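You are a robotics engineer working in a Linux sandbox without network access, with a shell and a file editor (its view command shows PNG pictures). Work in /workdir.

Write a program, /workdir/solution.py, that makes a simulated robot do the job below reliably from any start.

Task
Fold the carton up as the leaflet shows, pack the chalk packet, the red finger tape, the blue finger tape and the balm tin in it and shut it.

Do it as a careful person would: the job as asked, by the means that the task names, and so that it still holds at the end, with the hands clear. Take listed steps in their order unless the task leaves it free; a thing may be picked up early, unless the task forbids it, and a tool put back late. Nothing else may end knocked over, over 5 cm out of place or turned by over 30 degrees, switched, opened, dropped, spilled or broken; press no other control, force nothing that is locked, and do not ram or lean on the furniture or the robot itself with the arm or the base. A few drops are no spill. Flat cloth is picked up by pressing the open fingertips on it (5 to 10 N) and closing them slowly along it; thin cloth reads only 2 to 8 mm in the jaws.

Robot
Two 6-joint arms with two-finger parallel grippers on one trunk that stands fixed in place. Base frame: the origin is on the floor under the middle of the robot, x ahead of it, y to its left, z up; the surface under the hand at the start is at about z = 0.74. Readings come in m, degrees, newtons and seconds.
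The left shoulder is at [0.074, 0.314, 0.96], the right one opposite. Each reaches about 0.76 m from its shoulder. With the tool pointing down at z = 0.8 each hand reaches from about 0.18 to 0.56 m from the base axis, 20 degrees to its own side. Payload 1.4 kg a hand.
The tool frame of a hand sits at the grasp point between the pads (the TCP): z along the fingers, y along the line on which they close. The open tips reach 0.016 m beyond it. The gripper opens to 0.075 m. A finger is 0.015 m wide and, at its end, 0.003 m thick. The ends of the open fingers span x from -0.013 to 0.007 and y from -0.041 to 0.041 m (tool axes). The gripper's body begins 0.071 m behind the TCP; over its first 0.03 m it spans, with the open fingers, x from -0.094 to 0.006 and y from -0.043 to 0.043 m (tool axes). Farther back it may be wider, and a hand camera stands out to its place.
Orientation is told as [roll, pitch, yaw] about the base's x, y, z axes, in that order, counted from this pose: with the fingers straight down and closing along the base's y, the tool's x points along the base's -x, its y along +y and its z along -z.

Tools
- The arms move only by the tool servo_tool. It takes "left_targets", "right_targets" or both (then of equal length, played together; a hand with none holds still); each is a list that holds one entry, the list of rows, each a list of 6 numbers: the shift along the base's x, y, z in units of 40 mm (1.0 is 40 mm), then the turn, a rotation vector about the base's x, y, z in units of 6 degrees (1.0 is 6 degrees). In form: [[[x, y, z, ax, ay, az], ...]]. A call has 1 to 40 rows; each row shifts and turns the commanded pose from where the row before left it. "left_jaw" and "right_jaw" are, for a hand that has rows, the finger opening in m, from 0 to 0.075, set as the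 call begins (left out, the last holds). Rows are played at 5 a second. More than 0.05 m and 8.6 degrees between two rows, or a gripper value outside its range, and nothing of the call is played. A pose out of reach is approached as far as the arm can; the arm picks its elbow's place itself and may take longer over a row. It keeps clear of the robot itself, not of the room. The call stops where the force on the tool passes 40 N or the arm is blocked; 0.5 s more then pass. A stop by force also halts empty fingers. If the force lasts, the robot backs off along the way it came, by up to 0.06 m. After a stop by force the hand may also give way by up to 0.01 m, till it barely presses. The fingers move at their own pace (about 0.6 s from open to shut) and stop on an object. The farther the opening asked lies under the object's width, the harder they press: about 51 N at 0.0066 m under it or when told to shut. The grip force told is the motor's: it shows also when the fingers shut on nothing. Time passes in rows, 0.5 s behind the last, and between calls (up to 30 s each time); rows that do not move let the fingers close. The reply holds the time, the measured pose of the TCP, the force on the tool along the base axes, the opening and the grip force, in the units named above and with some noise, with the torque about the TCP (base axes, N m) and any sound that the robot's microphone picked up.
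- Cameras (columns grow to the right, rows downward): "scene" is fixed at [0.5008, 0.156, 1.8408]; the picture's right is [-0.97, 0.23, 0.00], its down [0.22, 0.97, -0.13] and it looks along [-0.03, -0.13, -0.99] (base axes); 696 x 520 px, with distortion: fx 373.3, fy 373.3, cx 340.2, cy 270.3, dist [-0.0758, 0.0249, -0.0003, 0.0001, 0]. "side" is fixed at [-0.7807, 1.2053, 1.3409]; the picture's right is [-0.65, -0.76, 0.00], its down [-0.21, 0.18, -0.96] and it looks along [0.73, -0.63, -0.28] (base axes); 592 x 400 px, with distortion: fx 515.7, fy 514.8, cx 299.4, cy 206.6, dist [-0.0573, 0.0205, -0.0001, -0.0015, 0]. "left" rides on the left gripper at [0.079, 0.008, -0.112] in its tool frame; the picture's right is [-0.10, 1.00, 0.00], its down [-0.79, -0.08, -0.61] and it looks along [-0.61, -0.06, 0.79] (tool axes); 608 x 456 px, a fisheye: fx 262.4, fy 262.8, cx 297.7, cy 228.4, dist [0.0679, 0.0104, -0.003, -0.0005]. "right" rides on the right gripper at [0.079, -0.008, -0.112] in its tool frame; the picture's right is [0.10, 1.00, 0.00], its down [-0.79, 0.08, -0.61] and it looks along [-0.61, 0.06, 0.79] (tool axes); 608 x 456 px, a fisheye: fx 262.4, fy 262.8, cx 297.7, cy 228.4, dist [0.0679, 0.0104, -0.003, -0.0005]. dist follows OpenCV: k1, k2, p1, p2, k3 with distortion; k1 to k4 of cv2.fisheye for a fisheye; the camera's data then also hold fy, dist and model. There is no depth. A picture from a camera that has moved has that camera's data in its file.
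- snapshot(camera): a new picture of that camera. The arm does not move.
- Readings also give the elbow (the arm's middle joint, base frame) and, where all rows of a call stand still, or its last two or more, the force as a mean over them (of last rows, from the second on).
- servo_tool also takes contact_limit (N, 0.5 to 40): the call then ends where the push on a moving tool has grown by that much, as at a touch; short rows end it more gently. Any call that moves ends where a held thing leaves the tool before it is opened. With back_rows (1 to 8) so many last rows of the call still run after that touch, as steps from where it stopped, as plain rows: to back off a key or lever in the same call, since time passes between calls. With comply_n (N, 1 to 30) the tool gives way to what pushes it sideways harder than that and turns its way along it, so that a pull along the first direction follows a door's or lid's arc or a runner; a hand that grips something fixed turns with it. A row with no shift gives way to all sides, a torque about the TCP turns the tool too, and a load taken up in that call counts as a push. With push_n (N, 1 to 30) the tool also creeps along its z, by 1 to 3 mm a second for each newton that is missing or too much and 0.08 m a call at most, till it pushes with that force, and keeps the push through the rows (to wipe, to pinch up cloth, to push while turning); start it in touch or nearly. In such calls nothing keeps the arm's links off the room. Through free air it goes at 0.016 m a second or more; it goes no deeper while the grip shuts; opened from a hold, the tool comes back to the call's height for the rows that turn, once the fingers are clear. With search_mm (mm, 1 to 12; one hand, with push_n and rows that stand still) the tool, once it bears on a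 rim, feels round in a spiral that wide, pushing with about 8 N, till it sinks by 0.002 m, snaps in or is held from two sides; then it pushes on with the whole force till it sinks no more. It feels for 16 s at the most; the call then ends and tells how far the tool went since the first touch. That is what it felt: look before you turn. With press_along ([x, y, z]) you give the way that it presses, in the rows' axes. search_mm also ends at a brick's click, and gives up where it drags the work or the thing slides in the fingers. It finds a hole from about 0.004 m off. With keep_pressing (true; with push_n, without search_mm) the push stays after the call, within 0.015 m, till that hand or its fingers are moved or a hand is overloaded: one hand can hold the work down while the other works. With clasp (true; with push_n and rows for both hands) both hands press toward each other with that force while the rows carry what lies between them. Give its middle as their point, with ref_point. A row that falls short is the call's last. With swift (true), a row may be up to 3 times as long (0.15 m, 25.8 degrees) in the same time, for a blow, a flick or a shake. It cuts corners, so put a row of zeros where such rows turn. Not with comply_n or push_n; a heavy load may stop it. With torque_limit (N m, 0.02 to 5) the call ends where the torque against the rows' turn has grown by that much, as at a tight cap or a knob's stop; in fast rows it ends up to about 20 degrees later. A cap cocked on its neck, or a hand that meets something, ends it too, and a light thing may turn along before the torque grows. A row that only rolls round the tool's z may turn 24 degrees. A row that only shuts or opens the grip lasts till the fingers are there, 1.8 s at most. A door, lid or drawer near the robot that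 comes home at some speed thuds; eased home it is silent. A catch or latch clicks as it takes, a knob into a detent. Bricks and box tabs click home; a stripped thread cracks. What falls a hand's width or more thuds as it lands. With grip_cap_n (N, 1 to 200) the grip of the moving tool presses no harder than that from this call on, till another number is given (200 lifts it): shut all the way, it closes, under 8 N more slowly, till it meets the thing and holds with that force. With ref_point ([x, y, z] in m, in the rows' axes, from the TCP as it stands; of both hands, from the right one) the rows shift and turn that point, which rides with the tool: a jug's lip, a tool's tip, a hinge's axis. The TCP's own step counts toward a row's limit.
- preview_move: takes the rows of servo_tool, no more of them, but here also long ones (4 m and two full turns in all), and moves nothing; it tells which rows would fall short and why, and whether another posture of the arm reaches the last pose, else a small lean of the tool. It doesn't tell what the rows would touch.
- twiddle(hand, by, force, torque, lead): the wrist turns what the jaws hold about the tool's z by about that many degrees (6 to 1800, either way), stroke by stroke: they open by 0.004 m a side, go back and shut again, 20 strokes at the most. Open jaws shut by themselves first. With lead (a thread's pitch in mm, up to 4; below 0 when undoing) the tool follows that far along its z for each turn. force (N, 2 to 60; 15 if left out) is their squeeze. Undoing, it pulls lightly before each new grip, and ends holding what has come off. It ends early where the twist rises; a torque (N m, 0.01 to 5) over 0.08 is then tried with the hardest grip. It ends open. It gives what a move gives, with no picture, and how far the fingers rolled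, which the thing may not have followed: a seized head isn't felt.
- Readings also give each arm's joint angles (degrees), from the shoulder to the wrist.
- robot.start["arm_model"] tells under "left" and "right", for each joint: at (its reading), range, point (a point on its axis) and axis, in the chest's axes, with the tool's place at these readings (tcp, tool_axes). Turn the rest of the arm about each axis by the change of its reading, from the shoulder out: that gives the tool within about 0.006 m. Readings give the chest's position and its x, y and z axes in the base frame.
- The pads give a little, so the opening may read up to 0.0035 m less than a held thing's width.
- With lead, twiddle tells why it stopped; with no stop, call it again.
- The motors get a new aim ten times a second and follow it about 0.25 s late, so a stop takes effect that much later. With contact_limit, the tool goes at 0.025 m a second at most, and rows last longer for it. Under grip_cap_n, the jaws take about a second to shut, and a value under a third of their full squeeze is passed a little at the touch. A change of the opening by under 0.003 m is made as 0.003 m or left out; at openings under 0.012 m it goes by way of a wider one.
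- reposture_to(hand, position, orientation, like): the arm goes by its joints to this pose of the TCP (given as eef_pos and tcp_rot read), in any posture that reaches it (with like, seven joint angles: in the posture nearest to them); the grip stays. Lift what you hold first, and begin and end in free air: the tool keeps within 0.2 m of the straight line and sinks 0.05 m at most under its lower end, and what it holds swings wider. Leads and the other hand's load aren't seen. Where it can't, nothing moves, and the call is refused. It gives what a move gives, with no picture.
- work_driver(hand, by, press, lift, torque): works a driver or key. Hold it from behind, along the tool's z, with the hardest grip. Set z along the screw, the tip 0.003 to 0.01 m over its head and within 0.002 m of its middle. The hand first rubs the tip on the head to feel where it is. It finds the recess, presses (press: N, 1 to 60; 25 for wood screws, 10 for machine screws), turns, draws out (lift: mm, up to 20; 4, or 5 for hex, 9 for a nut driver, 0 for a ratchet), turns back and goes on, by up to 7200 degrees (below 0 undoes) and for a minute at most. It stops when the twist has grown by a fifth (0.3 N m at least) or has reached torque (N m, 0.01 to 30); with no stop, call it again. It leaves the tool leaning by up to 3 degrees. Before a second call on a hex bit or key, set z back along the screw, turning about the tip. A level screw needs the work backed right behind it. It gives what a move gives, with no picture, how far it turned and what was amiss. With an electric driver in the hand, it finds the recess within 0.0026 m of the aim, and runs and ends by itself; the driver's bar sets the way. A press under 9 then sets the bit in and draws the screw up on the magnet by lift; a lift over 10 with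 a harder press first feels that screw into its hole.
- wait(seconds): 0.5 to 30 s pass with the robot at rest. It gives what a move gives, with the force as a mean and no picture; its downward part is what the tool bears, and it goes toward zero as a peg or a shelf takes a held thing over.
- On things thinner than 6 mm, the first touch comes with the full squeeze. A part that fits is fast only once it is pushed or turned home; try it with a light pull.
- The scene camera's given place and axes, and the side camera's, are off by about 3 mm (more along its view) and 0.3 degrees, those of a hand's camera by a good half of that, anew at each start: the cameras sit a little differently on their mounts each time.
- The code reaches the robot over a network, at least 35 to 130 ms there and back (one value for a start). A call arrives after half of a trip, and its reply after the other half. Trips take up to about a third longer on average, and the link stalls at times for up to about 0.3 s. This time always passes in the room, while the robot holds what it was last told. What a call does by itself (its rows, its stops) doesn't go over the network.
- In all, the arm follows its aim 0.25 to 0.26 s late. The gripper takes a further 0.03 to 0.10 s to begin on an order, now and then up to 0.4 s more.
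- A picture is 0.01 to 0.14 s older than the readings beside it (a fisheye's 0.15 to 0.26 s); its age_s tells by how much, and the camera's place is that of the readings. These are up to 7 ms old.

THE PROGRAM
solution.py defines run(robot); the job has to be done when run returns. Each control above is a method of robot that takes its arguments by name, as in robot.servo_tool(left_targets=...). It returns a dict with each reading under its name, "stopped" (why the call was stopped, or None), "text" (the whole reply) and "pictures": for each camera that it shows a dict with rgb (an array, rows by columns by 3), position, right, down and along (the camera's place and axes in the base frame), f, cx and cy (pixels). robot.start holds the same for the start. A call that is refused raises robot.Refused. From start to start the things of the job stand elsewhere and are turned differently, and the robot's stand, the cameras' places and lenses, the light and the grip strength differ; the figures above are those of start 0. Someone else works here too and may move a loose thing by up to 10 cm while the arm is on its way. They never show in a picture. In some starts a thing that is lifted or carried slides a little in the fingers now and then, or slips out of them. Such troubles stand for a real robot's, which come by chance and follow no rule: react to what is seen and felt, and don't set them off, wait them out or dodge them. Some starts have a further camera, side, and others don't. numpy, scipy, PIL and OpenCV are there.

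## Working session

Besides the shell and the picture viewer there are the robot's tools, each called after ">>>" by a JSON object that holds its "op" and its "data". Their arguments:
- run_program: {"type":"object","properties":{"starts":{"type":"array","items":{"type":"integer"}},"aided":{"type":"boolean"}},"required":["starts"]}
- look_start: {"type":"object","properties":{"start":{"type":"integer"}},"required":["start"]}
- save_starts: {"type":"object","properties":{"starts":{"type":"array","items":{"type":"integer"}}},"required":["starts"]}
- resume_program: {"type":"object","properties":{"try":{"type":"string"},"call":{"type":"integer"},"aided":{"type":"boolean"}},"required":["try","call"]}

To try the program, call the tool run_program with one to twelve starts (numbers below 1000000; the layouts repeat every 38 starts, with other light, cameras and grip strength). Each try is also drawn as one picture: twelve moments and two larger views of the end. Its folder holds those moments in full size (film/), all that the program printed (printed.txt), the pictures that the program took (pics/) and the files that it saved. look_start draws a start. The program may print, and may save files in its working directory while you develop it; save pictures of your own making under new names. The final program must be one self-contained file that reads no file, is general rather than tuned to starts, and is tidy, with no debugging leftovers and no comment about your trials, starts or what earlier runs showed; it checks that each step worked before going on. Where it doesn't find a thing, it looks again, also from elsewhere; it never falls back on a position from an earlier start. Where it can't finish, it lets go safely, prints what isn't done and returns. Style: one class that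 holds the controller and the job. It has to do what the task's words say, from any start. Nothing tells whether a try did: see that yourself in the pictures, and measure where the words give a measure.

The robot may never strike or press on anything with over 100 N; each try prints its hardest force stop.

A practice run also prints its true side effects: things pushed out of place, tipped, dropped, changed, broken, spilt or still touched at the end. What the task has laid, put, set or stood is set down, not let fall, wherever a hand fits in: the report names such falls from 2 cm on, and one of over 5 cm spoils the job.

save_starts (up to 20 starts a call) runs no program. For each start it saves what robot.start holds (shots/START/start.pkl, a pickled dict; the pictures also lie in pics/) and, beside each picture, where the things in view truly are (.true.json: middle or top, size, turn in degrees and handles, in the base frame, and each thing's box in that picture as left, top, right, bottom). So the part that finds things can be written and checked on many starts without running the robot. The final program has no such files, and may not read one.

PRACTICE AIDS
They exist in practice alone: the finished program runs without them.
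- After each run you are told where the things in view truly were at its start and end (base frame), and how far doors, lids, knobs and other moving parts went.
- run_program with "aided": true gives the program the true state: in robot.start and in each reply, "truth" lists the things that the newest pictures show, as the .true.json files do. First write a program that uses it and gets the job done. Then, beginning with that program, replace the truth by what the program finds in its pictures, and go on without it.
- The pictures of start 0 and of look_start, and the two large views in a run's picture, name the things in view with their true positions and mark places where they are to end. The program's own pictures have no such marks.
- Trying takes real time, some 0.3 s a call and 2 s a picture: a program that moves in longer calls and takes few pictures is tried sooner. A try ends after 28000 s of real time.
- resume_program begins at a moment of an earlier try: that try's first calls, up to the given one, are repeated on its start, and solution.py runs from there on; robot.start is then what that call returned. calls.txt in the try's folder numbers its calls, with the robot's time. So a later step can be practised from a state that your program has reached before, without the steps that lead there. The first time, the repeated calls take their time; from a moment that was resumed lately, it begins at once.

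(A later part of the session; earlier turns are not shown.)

```bash
cd /workdir && wc -l src/*.py && cat src/f_fold.py
```

```text
  129 src/a_head.py
  281 src/a_shape.py
   56 src/b_class.py
  277 src/c_arm.py
  218 src/d_see.py
  164 src/e_about.py
  405 src/f_fold.py
  216 src/g_pack.py
   85 src/h_shut.py
 1831 total
    # ------------------------------------------------------------------ folding

    def crease(self, part, shift, camera):
        """The crease of a part whose parent lies flat, `shift` (x, y) along from its middle."""
        panel = PANELS[part]
        return Crease(self.at(*(panel.outward * panel.crease)[:2] + shift, CARD / 2),
                      about(UP, self.place[2]) @ panel.outward, panel.width, camera)

    def start_fold(self, hand, crease, angle, attempt):
        """Bend flat card up: the inner finger, the heel, holds it down behind the crease; the outer one, the claw,
        takes its edge; and the hand rolls."""
        def heel(opening):
            return finger(level, -crease.out, opening + 0.002)

        def claw():
            return self.place_of(hand, finger(level, crease.out, self.width(hand))) @ crease.out

        def rolled(roll, force, share=1, closing=0):
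            turn, opening = about(axis, roll) @ level, self.width(hand) - closing
            return Way(foot + turn @ (heel(opening * share) - heel(opening)), turn, force, heel(opening * share))

        def plan(lean):
            turn = slant(crease.camera, lean, crease.out, -2.7)
            return [Way(foot, about(axis, roll) @ turn, press, finger(turn, -crease.out, JAW)) for roll in (-2.5, 12, 24, 37)]

        axis, press = np.cross(crease.out, UP), -26 * UP - 4 * crease.out
        foot = crease.at - crease.out * (JAW - crease.width * cos(angle) - 0.007) + CARD / 2 * UP
        if foot[0] < self.edge + 0.03:
            raise OutOfReach(hand, self.edge + 0.038 - foot[0])
        level = about(axis, 2.5) @ self.choose(hand, map(plan, (0, 12, 22, 28)))[0].turn
        self.travel(hand, Way(foot + 0.009 * UP, about(axis, -2) @ level, spot=heel(JAW)), JAW)
        askew = np.degrees(between(self.chain(hand, self.joints(hand))[1], self.pose(hand)[1])) @ axis
        touch, idle = np.interp(abs(askew), [3, 6], [25, 16]), self.now[hand + "_torque"] @ axis
        self.move({hand: [rolled(-2, -6 * UP, 0), rolled(0, -touch * UP, 0.2)]}, step=0.004, degrees=0.5)
        for part in np.linspace(0, 1, 10)[:-1]:
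            share = (idle - self.now[hand + "_torque"] @ axis) / (touch * JAW / 2)
            if share > (0.5, 0.7, 0.25)[attempt % 3]:
                break
            self.move({hand: rolled(4 * (part + 1 / 9), -touch * UP, 0.2 + 0.8 * (part + 1 / 9))})
        for opening in 0.068, 0.063, 0.058:
            before = claw()
            self.grip(hand, opening, cap=200, rows=2)
            if before - claw() < 0.0025 or self.now[hand + "_gripper_force"] > 10:
                break
        foot = np.r_[self.place_of(hand, heel(self.width(hand)))[:2], TABLE + CARD]
        ways = [rolled(4 * share, press, 0.2 + 0.8 * share) for share in np.linspace(part, 1, 7)[1:]]
        self.move({hand: ways + [rolled(20, press, 1, 0.005), rolled(37, press, 1, 0.012)]},
                  degrees=2, jaws={hand: 0.035}, cap=12 + attempt % 4)
        self.move({hand: rolled(37, -5 * UP)}, jaws={hand: JAW}, cap=200)
        self.move({hand: [raised(rolled(37, 0 * UP), TABLE + 0.007), raised(rolled(15, 0 * UP), TABLE + 0.063)]})

    def swing(self, hand, crease, start, end, press=0, seconds=0, tilts=(7, 1, -5), leans=(15, 25), opening=JAW):
        """Push started card over its crease with the outer finger's pad, and press it there for a while."""
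        def contact(angle, tilt=0):
            inset = min(np.interp(angle, [60, 110], [0.010, 0.012]), crease.width * sin(min(angle, 90)) - 0.002)
            if angle < 86 - tilt:
                return crease.at + rising(out, angle) * crease.width - inset * (UP + out * sin(tilt))
            return crease.at + rising(out, angle) * (crease.width - inset) - rising(out, angle + 90) * CARD / 2

        def plan(tilt, lean):
            turn = slant(crease.camera, lean, -out, tilt)
            spot = finger(turn, out, opening) + 0.002 * X
            return [Way(contact(start, tilt) + out * 0.012, turn, spot=spot)] + [
                Way(contact(angle, tilt), turn, -rising(out, angle) * 5 * ramp(angle, 75, 35), spot) for angle in angles]

        out, last = crease.out, end - 15 * (press > 0)
        angles = np.linspace(start, last, 2 + int((last - start) / 16))
        first, touch, *ways = self.choose(hand, (plan(tilt, lean) for tilt in tilts for lean in leans))
        self.travel(hand, first, opening)
        self.move({hand: touch}, step=0.01)
        self.lead(hand, [(way, rising(out, angle + 90)) for way, angle in zip(ways, angles[1:])],
                  0.21 / crease.width * ramp(start, 95, 45), 8 if press else 12)
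        if press:
            self.move({hand: first._replace(at=contact(end), force=unit(rising(out, end + 90) - UP) * press)}, step=0.004)
        if seconds:
            self.call("wait", seconds=seconds)
        back = [crease.at + rising(out, angle) * (crease.width - 0.008) - rising(out, angle + 90) * CARD
                for angle in np.arange(end, 85, -12)]
        self.move({hand: [first._replace(at=at) for at in back + [crease.at + out * 0.012 + UP * 0.08]]}, step=0.015)

    def fold_sides(self):
        self.fold_side(-self.near)
        self.bring(max(self.bench[0], self.edge + 0.114))
        self.fold_side(self.near)

    def fold_side(self, sign):
        """Card springs back, so a side is folded well past upright, harder each time, till it stays."""
        hand, name = self.front, SIDE_NAMES[sign]
        side, press, unsure = f"{name} side", 12 if sign == self.near else 14.5, {}

        def act(attempt):
            nonlocal press
            crease, angle = self.crease(side, (0, -0.023), self.outward(hand)), self.folds[side]
            if angle < 17:
                unsure[side] = 0, angle + 40
                self.withdraw(self.back)
                self.start_fold(hand, crease, angle, attempt)
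                return
            press = min(20, press + np.clip(0.6 * (89 - angle), 1, 3) * (angle > 70))
            unsure.update({side: (10, 110), f"{name} front ear": (-50, 10), f"{name} back ear": (-50, 10)})
            self.hold(self.back, (0, 0.065, CARD), 30, 22)
            self.swing(hand, crease, min(angle, 75), 150, press, 15)

        self.fold(f"the {side} does not stay up", lambda: self.look_at_side(sign, unsure),
                  lambda: self.folds[side] > 86.5, act, 12)

    def look_at_side(self, sign, unsure):
        self.look(self.front, (0.04 * sign, -0.11), self.outward(self.front), unsure, 28)

    def fold_ears(self):
        self.bring_back()
        for hand in self.back, self.front:
            self.withdraw(self.other(hand))
            for sign in self.near, -self.near:
                self.fold_ear(hand, sign)
        for sign in -self.near, self.near:
            self.right_side(sign)

    def right_side(self, sign):
        """A side that has sagged would hold its ears up in the way of the inner wall."""
        side, tries = f"{SIDE_NAMES[sign]} side", 0

        def act(_):
            nonlocal tries
            tries += 1
            self.hold(self.back, (0, 0.108, CARD), 30, 24)
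            self.swing(self.front, self.crease(side, (0, -0.01), self.outward(self.front)), 72, 93 + 4 * tries)

        self.fold(f"the {side} sags", lambda: self.look_at_side(sign, {side: (66, 100)}),
                  lambda: self.folds[side] > 87.5 - 2 * tries, act, 6)

    def fold_ear(self, hand, sign):
        back = hand == self.back
        ear = f"{SIDE_NAMES[sign]} {'back' if back else 'front'} ear"
        end, gap = 1 if back else -1, 0.014

        def act(_):
            nonlocal gap
            self.hold(self.other(hand), *(((0, -0.05, CARD), 30, 15) if back else ((0, 0.108, CARD), 30, 24)))
            corner = self.at(sign * 0.0965, end * 0.078)
            axes = self.outward(hand), -sign * self.near * self.robotward
            if self.folds[ear] < 30:
                self.start_ear(hand, corner, *axes, self.folds[ear])
            else:
                gap = max(0.007, gap - 0.004 * (self.folds[ear] > 65))
                self.squeeze_ear(hand, corner, *axes, min(self.folds[ear], 60), gap)

        self.fold(f"the {ear} does not stay in",
                  lambda: self.look(hand, (0.04 * sign, 0.11 * end), self.outward(hand), {ear: (-50, 120)}),
                  lambda: self.folds[ear] > 81, act, 8)

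    def start_ear(self, hand, corner, ahead, inward, start):
        """Push an ear, which stands `ahead` from its corner, round to the inside with the outer finger's pad."""
        def plan(yaw, lean, tilt):
            ways = []
            for angle in np.r_[start - 17, start - 3, np.linspace(start + 5, 85, 10), 60, 30]:
                twist = np.interp(angle, [0, 50], [0, yaw])
                across = inward * cos(angle) - ahead * sin(angle)
                facing = inward * cos(twist) - ahead * sin(twist)
                turn = slant(ahead * cos(twist) + inward * sin(twist), lean, facing, tilt)
                ways.append(Way(corner + (ahead * cos(angle) + inward * sin(angle)) * 0.047
                                - across * np.interp(angle - twist, [0, 60], [0.0015, 0.007])
                                + UP * np.interp(angle, [0, 60], [0.012, 0.02]),
                                turn, across * 2 * (1 < len(ways) < 12), finger(turn, -facing, 0.06)))
            return ways + [raised(ways[-1], TABLE + 0.065)]

        self.grip(hand, 0.06, cap=200, rows=3)
        ways = self.choose(hand, (plan(yaw, *tilts) for yaw in (35, 20, 5) for tilts in ((20, 8), (28, 8), (28, 3))))
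        self.travel(hand, ways[0])
        self.move({hand: ways[1:12]}, step=0.012)
        self.move({hand: ways[12:]}, step=0.012)

    def squeeze_ear(self, hand, corner, ahead, inward, start, gap):
        """Draw an ear on round with the inner finger, and squeeze it toward its side till `gap` is left.

        The finger rises on the way, which keeps the ear's lower corner from digging in.
        """
        def plan(yaw, lean, tilt):
            ways = []
            for angle, opening in zip(angles, [0.055] * 5 + [0.05, 0.044, 0.034, gap]):
                twist = np.interp(angle, [40, 105], [yaw, 0])
                across = inward * cos(angle) - ahead * sin(angle)
                turn = slant(ahead * cos(twist) + inward * sin(twist), lean, X, tilt)
                ways.append(Way(corner - inward * 0.001 + (ahead * cos(angle) + inward * sin(angle)) * 0.041
                                - across * 0.006 + UP * np.interp(angle, [start, 100], [0.015, 0.028]), turn,
                                across * np.interp(angle, [start, 70, 100, 130], [0, 1.5, 1.5, 0]),
                                finger(turn, inward, opening + 0.004)))
            return ways

        angles = [start - 25, start, 65, 80, 100, 115, 130, 145, 180 - np.degrees(np.arcsin((gap - 0.006) / 0.041))]
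        self.grip(hand, 0.055, cap=200, rows=3)
        ways = self.choose(hand, (plan(yaw, *tilts) for yaw in (30, 15, 0)
                                  for tilts in ((20, 0), (28, 0), (20, -6), (28, 6), (28, 12))))
        self.travel(hand, ways[0])
        self.move({hand: ways[1:5]}, step=0.012)
        self.move({hand: ways[5:7]}, step=0.008, jaws={hand: 0.044})
        self.move({hand: ways[7:]}, step=0.008, jaws={hand: gap})
        self.move({hand: raised(ways[-1], TABLE + 0.067)}, step=0.008, jaws={hand: gap + 0.012})

    def fold_front(self):
        """The inner wall is started first, so that a finger gets under it and it leads the roll."""
        hand, clicks, unsure, pressed = self.front, self.clicks, {}, False

        def bent(*parts):
            return sum(self.folds[part] for part in parts)

        def look():
            if self.clicks > clicks:
                unsure.clear()
                self.folds.update({"front wall": 90, "wall top": 88, "inner wall": 92})
            self.look(hand, (0, -0.12), self.robotward, unsure)

        def act(attempt):
            nonlocal pressed
            pressed = bent("front wall") > 80 and not pressed       # only the rolled-in inner wall keeps it so upright
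            if pressed:
                self.press_wall_top()
            elif bent("front wall") < 20 and bent("wall top", "inner wall") < 18:
                unsure["inner wall"] = 0, 50
                self.hold(self.back, (0, 0.108, CARD), 30, 24)
                crease = Crease(self.at(0.028 * self.near, -0.134, CARD / 2), -self.lidward, 0.05, self.robotward)
                self.start_fold(hand, crease, bent("wall top", "inner wall"), attempt)
            else:
                flat = bent("front wall") < 20
                unsure.update({"front wall": (0, 100), "inner wall": (0, bent("inner wall") + 12 if flat else 120)})
                self.hold(self.back, (0.01 * self.near, 0.01, CARD), 18, 22)
                if flat:
                    self.lift_front()
                    self.folds["front wall"] = 45
                else:
                    self.roll_front()
                    self.folds.update({"front wall": 90, "wall top": 70, "inner wall": 105})

        self.fold("the inner wall's tabs do not click in", look, lambda: pressed and self.clicks > clicks, act, 18)
        self.locked = [part for part in PARTS if re.search("front|top|inner|side", part)]
        self.folds.update(dict.fromkeys(self.locked, 90.0))

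    def lift_front(self):
        """Get a finger under the inner wall's raised edge and push the front wall up past upright."""
        hand, out = self.front, -self.lidward
        bends = np.cumsum([self.folds[part] for part in ("front wall", "wall top", "inner wall")])
        widths = np.array([PANELS[part].width for part in ("front wall", "wall top", "inner wall")])
        length = widths @ (cos(bends) - sin(bends)) + 0.0045
        turn = slant(self.robotward, 0, -out, 45)
        spot = finger(turn, out, JAW)
        self.travel(hand, Way(self.at(0, -0.0935 - widths @ cos(bends), 0.005), turn, spot=spot), JAW)
        self.move({hand: Way(self.at(0, -0.0815 - length, 0.005), turn, -out * 2, spot)}, step=0.01)
        self.move({hand: [Way(self.at(0, -0.0815) + rising(out, angle) * np.interp(angle, [4, 30, 100], [length, 0.072, 0.07]),
                              turn, rising(out, angle + 90) * 3.5 * min(1, angle / 20)
                              - rising(out, angle) * 2 * ramp(angle, 60, 30), spot)
                          for angle in np.linspace(8, 105, 16)]}, step=0.01)
        self.move({hand: [Way(self.at(0, y, z), turn, spot=spot) for y, z in ((-0.11, 0.07), (-0.15, 0.075), (-0.17, 0.12))]})

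    def roll_front(self):
        """Roll the inner wall over the ears with the inner finger, and squeeze it upright.

        The finger pushes close to the inner wall's crease; from farther out only that one would give, not the wall top's.
        """
        hand, inward = self.front, self.lidward

        def way(y, z, opening, force=0 * UP, tilt=25):
            turn = slant(self.robotward, 0, inward, tilt)
            return Way(self.at(0, y, z), turn, force, finger(turn, inward, opening + 0.002))

        def rolling(bend, wall, opening, force):
            top = np.clip(bend - 33, 0, 90)
            return way(-0.0815 - 0.0492 * cos(wall) + 0.0067 * sin(top) + inset * sin(bend) - 0.002 * cos(bend),
                       0.0015 + 0.0492 * sin(wall) + 0.0067 * cos(top) + inset * cos(bend) + 0.002 * sin(bend),
                       opening, force)

        if self.folds["wall top"] + self.folds["inner wall"] < 50:
            opening, push, inset = 0.045, 0, 0.007
            self.travel(hand, way(-0.15, 0.063, opening), opening)
            self.move({hand: [way(-0.12, 0.063, opening), rolling(28, 90, opening, rising(inward, -20) * 3.5)]}, step=0.01)
            for bend, force in (50, 11), (70, 15):
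                self.move({hand: rolling(bend, 90, opening, rising(inward, -bend - 5) * force)}, step=0.005)
        else:       # card that is bent already would slide from under the inner finger, so the outer one raises the wall
            opening, push, inset = 0.028, 3, 0.013
            self.travel(hand, way(-0.15, 0.064, 0.037, tilt=45), 0.037)
            self.lead(hand, [(way(y, 0.064, 0.037, tilt=45), inward) for y in (-0.1, -0.08, -0.066, -0.056)], 1, 6, slack=0.003)
        for more in 0, 3, 6, 9:
            pressing = rolling(82, 88, opening, (push + more) * inward - (14 + more) * UP)
            self.move({hand: pressing}, step=0.005, jaws={hand: opening})
            if self.place_of(hand, pressing.spot)[2] < TABLE + 0.051:
                break
        else:
            self.rise(hand, TABLE + 0.1)
            raise Fault("the inner wall does not go over the ears")
        self.move({hand: rolling(90, 88, 0.026, -14 * UP)}, step=0.005, jaws={hand: 0.026})
        for z, tilt in (0.044, 22), (0.036, 15), (0.026, 8):
            self.move({hand: way(-0.083 + 0.026 * cos(tilt), z, 0.026, -13 * UP, tilt)}, step=0.005)
        for z, opening in (0.02, 0.016), (0.016, 0.009):
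            self.move({hand: Way(self.at(0, -0.078, z), slant(self.robotward), -8 * UP)}, step=0.006, jaws={hand: opening})
        self.grip(hand, 0.009, rows=4)
        self.move({hand: Way(self.at(0, -0.078, 0.012), slant(self.robotward))})
        for opening in 0.03, 0.06:
            self.grip(hand, opening, rows=4)
        self.rise(hand, TABLE + 0.1)

    def press_wall_top(self):
        """Press the rolled wall down over each of its tabs, so that they click into the base."""
        hand, turn = self.front, slant(self.outward(self.front))
        self.withdraw(self.back)
        for x in -0.04, 0.04:
            self.travel(hand, Way(self.at(x, -0.078, 0.06), turn), 0)
            for force in 7, 16, 26:
                self.move({hand: Way(self.at(x, -0.078, 0.053), turn, -force * UP)})

    def crease_lid(self):
        """The wings and the flap need the table behind the lid, so they are creased while it lies flat."""
        for sign in -self.near, self.near:
            self.crease_wing(sign)
        self.bring_back()
        self.crease_flap()

    def crease_wing(self, sign):
        hand, wing, unsure = self.back, f"{SIDE_NAMES[sign]} wing", {}

        def act(attempt):
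            angle = self.folds[wing]
            if angle < 17:
                unsure[wing] = 0, angle + 45
                self.withdraw(self.front)
                self.start_fold(hand, self.crease(wing, (0, 0.22), self.lidward), angle, attempt)
            else:
                unsure[wing] = 10, 110
                self.hold(self.front, (0, 0.16, CARD), 30, 22)
                self.swing(hand, self.crease(wing, (0, 0.245), self.lidward), min(angle, 75), 168, 14, 10 * (angle > 70))

        self.fold(f"the lid's {wing} does not stay up", lambda: self.look(hand, (0.05 * sign, 0.27), self.lidward, unsure, 22),
                  lambda: self.folds[wing] > 88.5, act, 10)

    def crease_flap(self):
        """The flap is left short of square: its spring against the front wall is what keeps the lid shut."""
        hand, end, unsure = self.back, 112, {}

        def act(attempt):
            nonlocal end
            crease, angle = self.crease("flap", (0, 0), self.robotward), self.folds["flap"]
            if angle < 17:
                unsure["flap"] = 0, angle + 40
                self.withdraw(self.front)
                self.start_fold(hand, crease, angle, attempt)
            else:
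                unsure["flap"] = 10, 90
                end = min(140, end + (56 - angle) / 0.6 * (angle > 38))
                self.hold(self.front, (0, 0.195, CARD), 30, 22)
                self.swing(hand, crease, angle, end, tilts=[35], leans=(0, 12), opening=0.04)

        self.fold("the flap does not stay up", lambda: self.look(hand, (0.05 * self.near, 0.3), self.robotward, unsure),
                  lambda: self.folds["flap"] > 49, act, 10)

    def fold_back(self):
        unsure = {}

        def act(_):
            self.hold(self.front, (0, -0.01, CARD), 20, 22)
            if self.folds["back wall"] < 10:
                unsure["back wall"] = 0, 30
                self.lift_lid()
            else:
                unsure["back wall"] = 6, 60
                self.push_back_wall()

        turn = slant(self.robotward, 0, -self.lidward, 20)
        self.persist("the back wall does not come up",
                     lambda: self.peer(self.back, Way(self.at(0.07 * self.near, 0.3, 0.17), turn), unsure),
                     lambda: self.folds["back wall"] > 28, act, 6)

    def lift_lid(self):
        """Lift the lid by its near wing, so that it stays high enough for a finger to get under it."""
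        hand, lidward, turn = self.back, self.lidward, slant(self.lidward)

        def way(angle, force=0):
            at = self.at(0.09 * self.near, 0.0815, CARD / 2) + rising(lidward, angle) * 0.12 + rising(lidward, angle + 90) * 0.018
            return Way(at, turn, force * (rising(lidward, angle + 90) * 2.5 + rising(lidward, angle) * 2))

        self.travel(hand, way(self.folds["back wall"]), 0.04)
        self.grip(hand, 0, cap=10)
        self.move({hand: [way(angle, 1) for angle in np.arange(8, 61, 8.5)]}, step=0.01)
        self.move({hand: [way(angle) for angle in (50, 40, 30)]}, step=0.01)
        self.grip(hand, 0.04, cap=200)
        self.move({hand: Way(way(30).at + 0.07 * UP - 0.03 * lidward, turn)})

    def on_lid(self, wall, lid, distance):
        """A point of the lid's outside and the way to push there, with the back wall and the lid at these angles."""
        inward = rising(self.lidward, wall + lid + 90)
        return (self.at(0, 0.0815, CARD / 2) + rising(self.lidward, wall) * 0.049
                + rising(self.lidward, wall + lid) * distance - inward * 0.002), inward

    def push_back_wall(self):
        """Push the lid up from below till the back wall stands, and hold it so till the crease has set."""
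        hand, lidward = self.back, self.lidward
        turn = slant(self.robotward, 0, -lidward, 45)
        spot = finger(turn, lidward, JAW)
        under = self.on_lid(self.folds["back wall"], self.folds["lid"], 0.153)[0]
        under[2] = max(TABLE + 0.006, under[2] - 0.028)
        self.travel(hand, Way(under + lidward * 0.04, turn, spot=spot), JAW)
        self.move({hand: Way(under - lidward * 0.018, turn, spot=spot)}, step=0.015)
        steps = [self.on_lid(angle, 5, 0.128) for angle in (*range(15, 86, 10), 93)]
        self.lead(hand, [(Way(at, turn, spot=spot), inward) for at, inward in steps], 1.5, 5)
        self.call("wait", seconds=15)
        self.move({hand: [Way(self.on_lid(angle, 0, 0.128)[0], turn, spot=spot) for angle in range(80, 29, -10)]}, step=0.01)
        self.move({hand: Way(self.at(0, 0.32, 0.1), turn, spot=spot)})
        self.folds["back wall"] = 42
```

```bash
cd /workdir && cat go.sh mix.sh lg.sh mv.sh build.py && cat x_extra.py
```

```text
#!/bin/bash
# go.sh FIRST LAST [RUN CALL [START]]   (FIRST/LAST may be -)
cd /workdir; F=$([ "$1" = - ] && echo None || echo "'$1'"); L=$([ "$2" = - ] && echo None || echo "'$2'")
cat x_extra.py > e1.py 2>/dev/null
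echo "def run(robot): dev(robot,$([ -n "$3" ] && echo "($3,$4,'${5:-*}')" || echo None),$F,$L)" >> e1.py
python3 build.py e1.py
#!/bin/bash
# mix.sh [RUN]: log lines with the moves before them
cd /workdir; R=$(printf %03d ${1:-$((10#$(ls runs|tail -1|cut -c1-3)))})
( ./mv.sh 0 99999 $((10#$R)) | sed 's/ dr \[[^]]*\]//'; cut -c1-110 runs/${R}_start*/log.txt | sed 's/  */ /g' ) | sort -s -n -k1,1 | tr '\n' '|' | sed -E 's/\|[0-9]+ ~/ ~/g' | tr '|' '\n'
#!/bin/bash
# lg.sh nLines [run [start]]   (G=pattern filters)
cd /workdir; R=$(printf %03d ${2:-$((10#$(ls runs|tail -1|cut -c1-3)))})
for D in runs/${R}_start${3:-*}; do echo $D
sed -E 's/\. +/ /g; s/\.\]/]/g; s/\[ +/[/g; s/ +\]/]/g; s/ +/ /g; s/array//g; s/\b0\.([0-9])/.\1/g' $D/log.txt | grep -E "${G:-.}" | cut -c1-${W:-230} | tail -n $1; done
#!/bin/bash
# mv.sh FROM TO [run [start]]
cd /workdir; R=$(printf %03d ${3:-$((10#$(ls runs|tail -1|cut -c1-3)))})
awk -v a=$1 -v b=$2 '$1>=a&&$1<=b' runs/${R}_start${4:-*}/moves.txt | sed -E 's/\. +/ /g; s/\.\]/]/g; s/\[ +/[/g; s/ +\]/]/g; s/ +/ /g; s/-0([] ])/0\1/g; s/\b0\.([0-9])/.\1/g'
# python3 build.py [experiment file]  -> solution.py (with dev tail when an experiment is given)
import sys,glob
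s=''
for f in sorted(glob.glob('/workdir/src/*.py')):
    t=open(f).read().strip('\n')
    s+=('' if not s else '\n\n' if t.startswith('    ') else '\n\n\n')+t
s+='\n'
open('/workdir/core.py','w').write(s)
if len(sys.argv)>1: s+='\n\n'+open('/workdir/devtail.py').read()+'\n'+open(sys.argv[1]).read()
open('/workdir/solution.py','w').write(s)
compile(s,'solution.py','exec')
```

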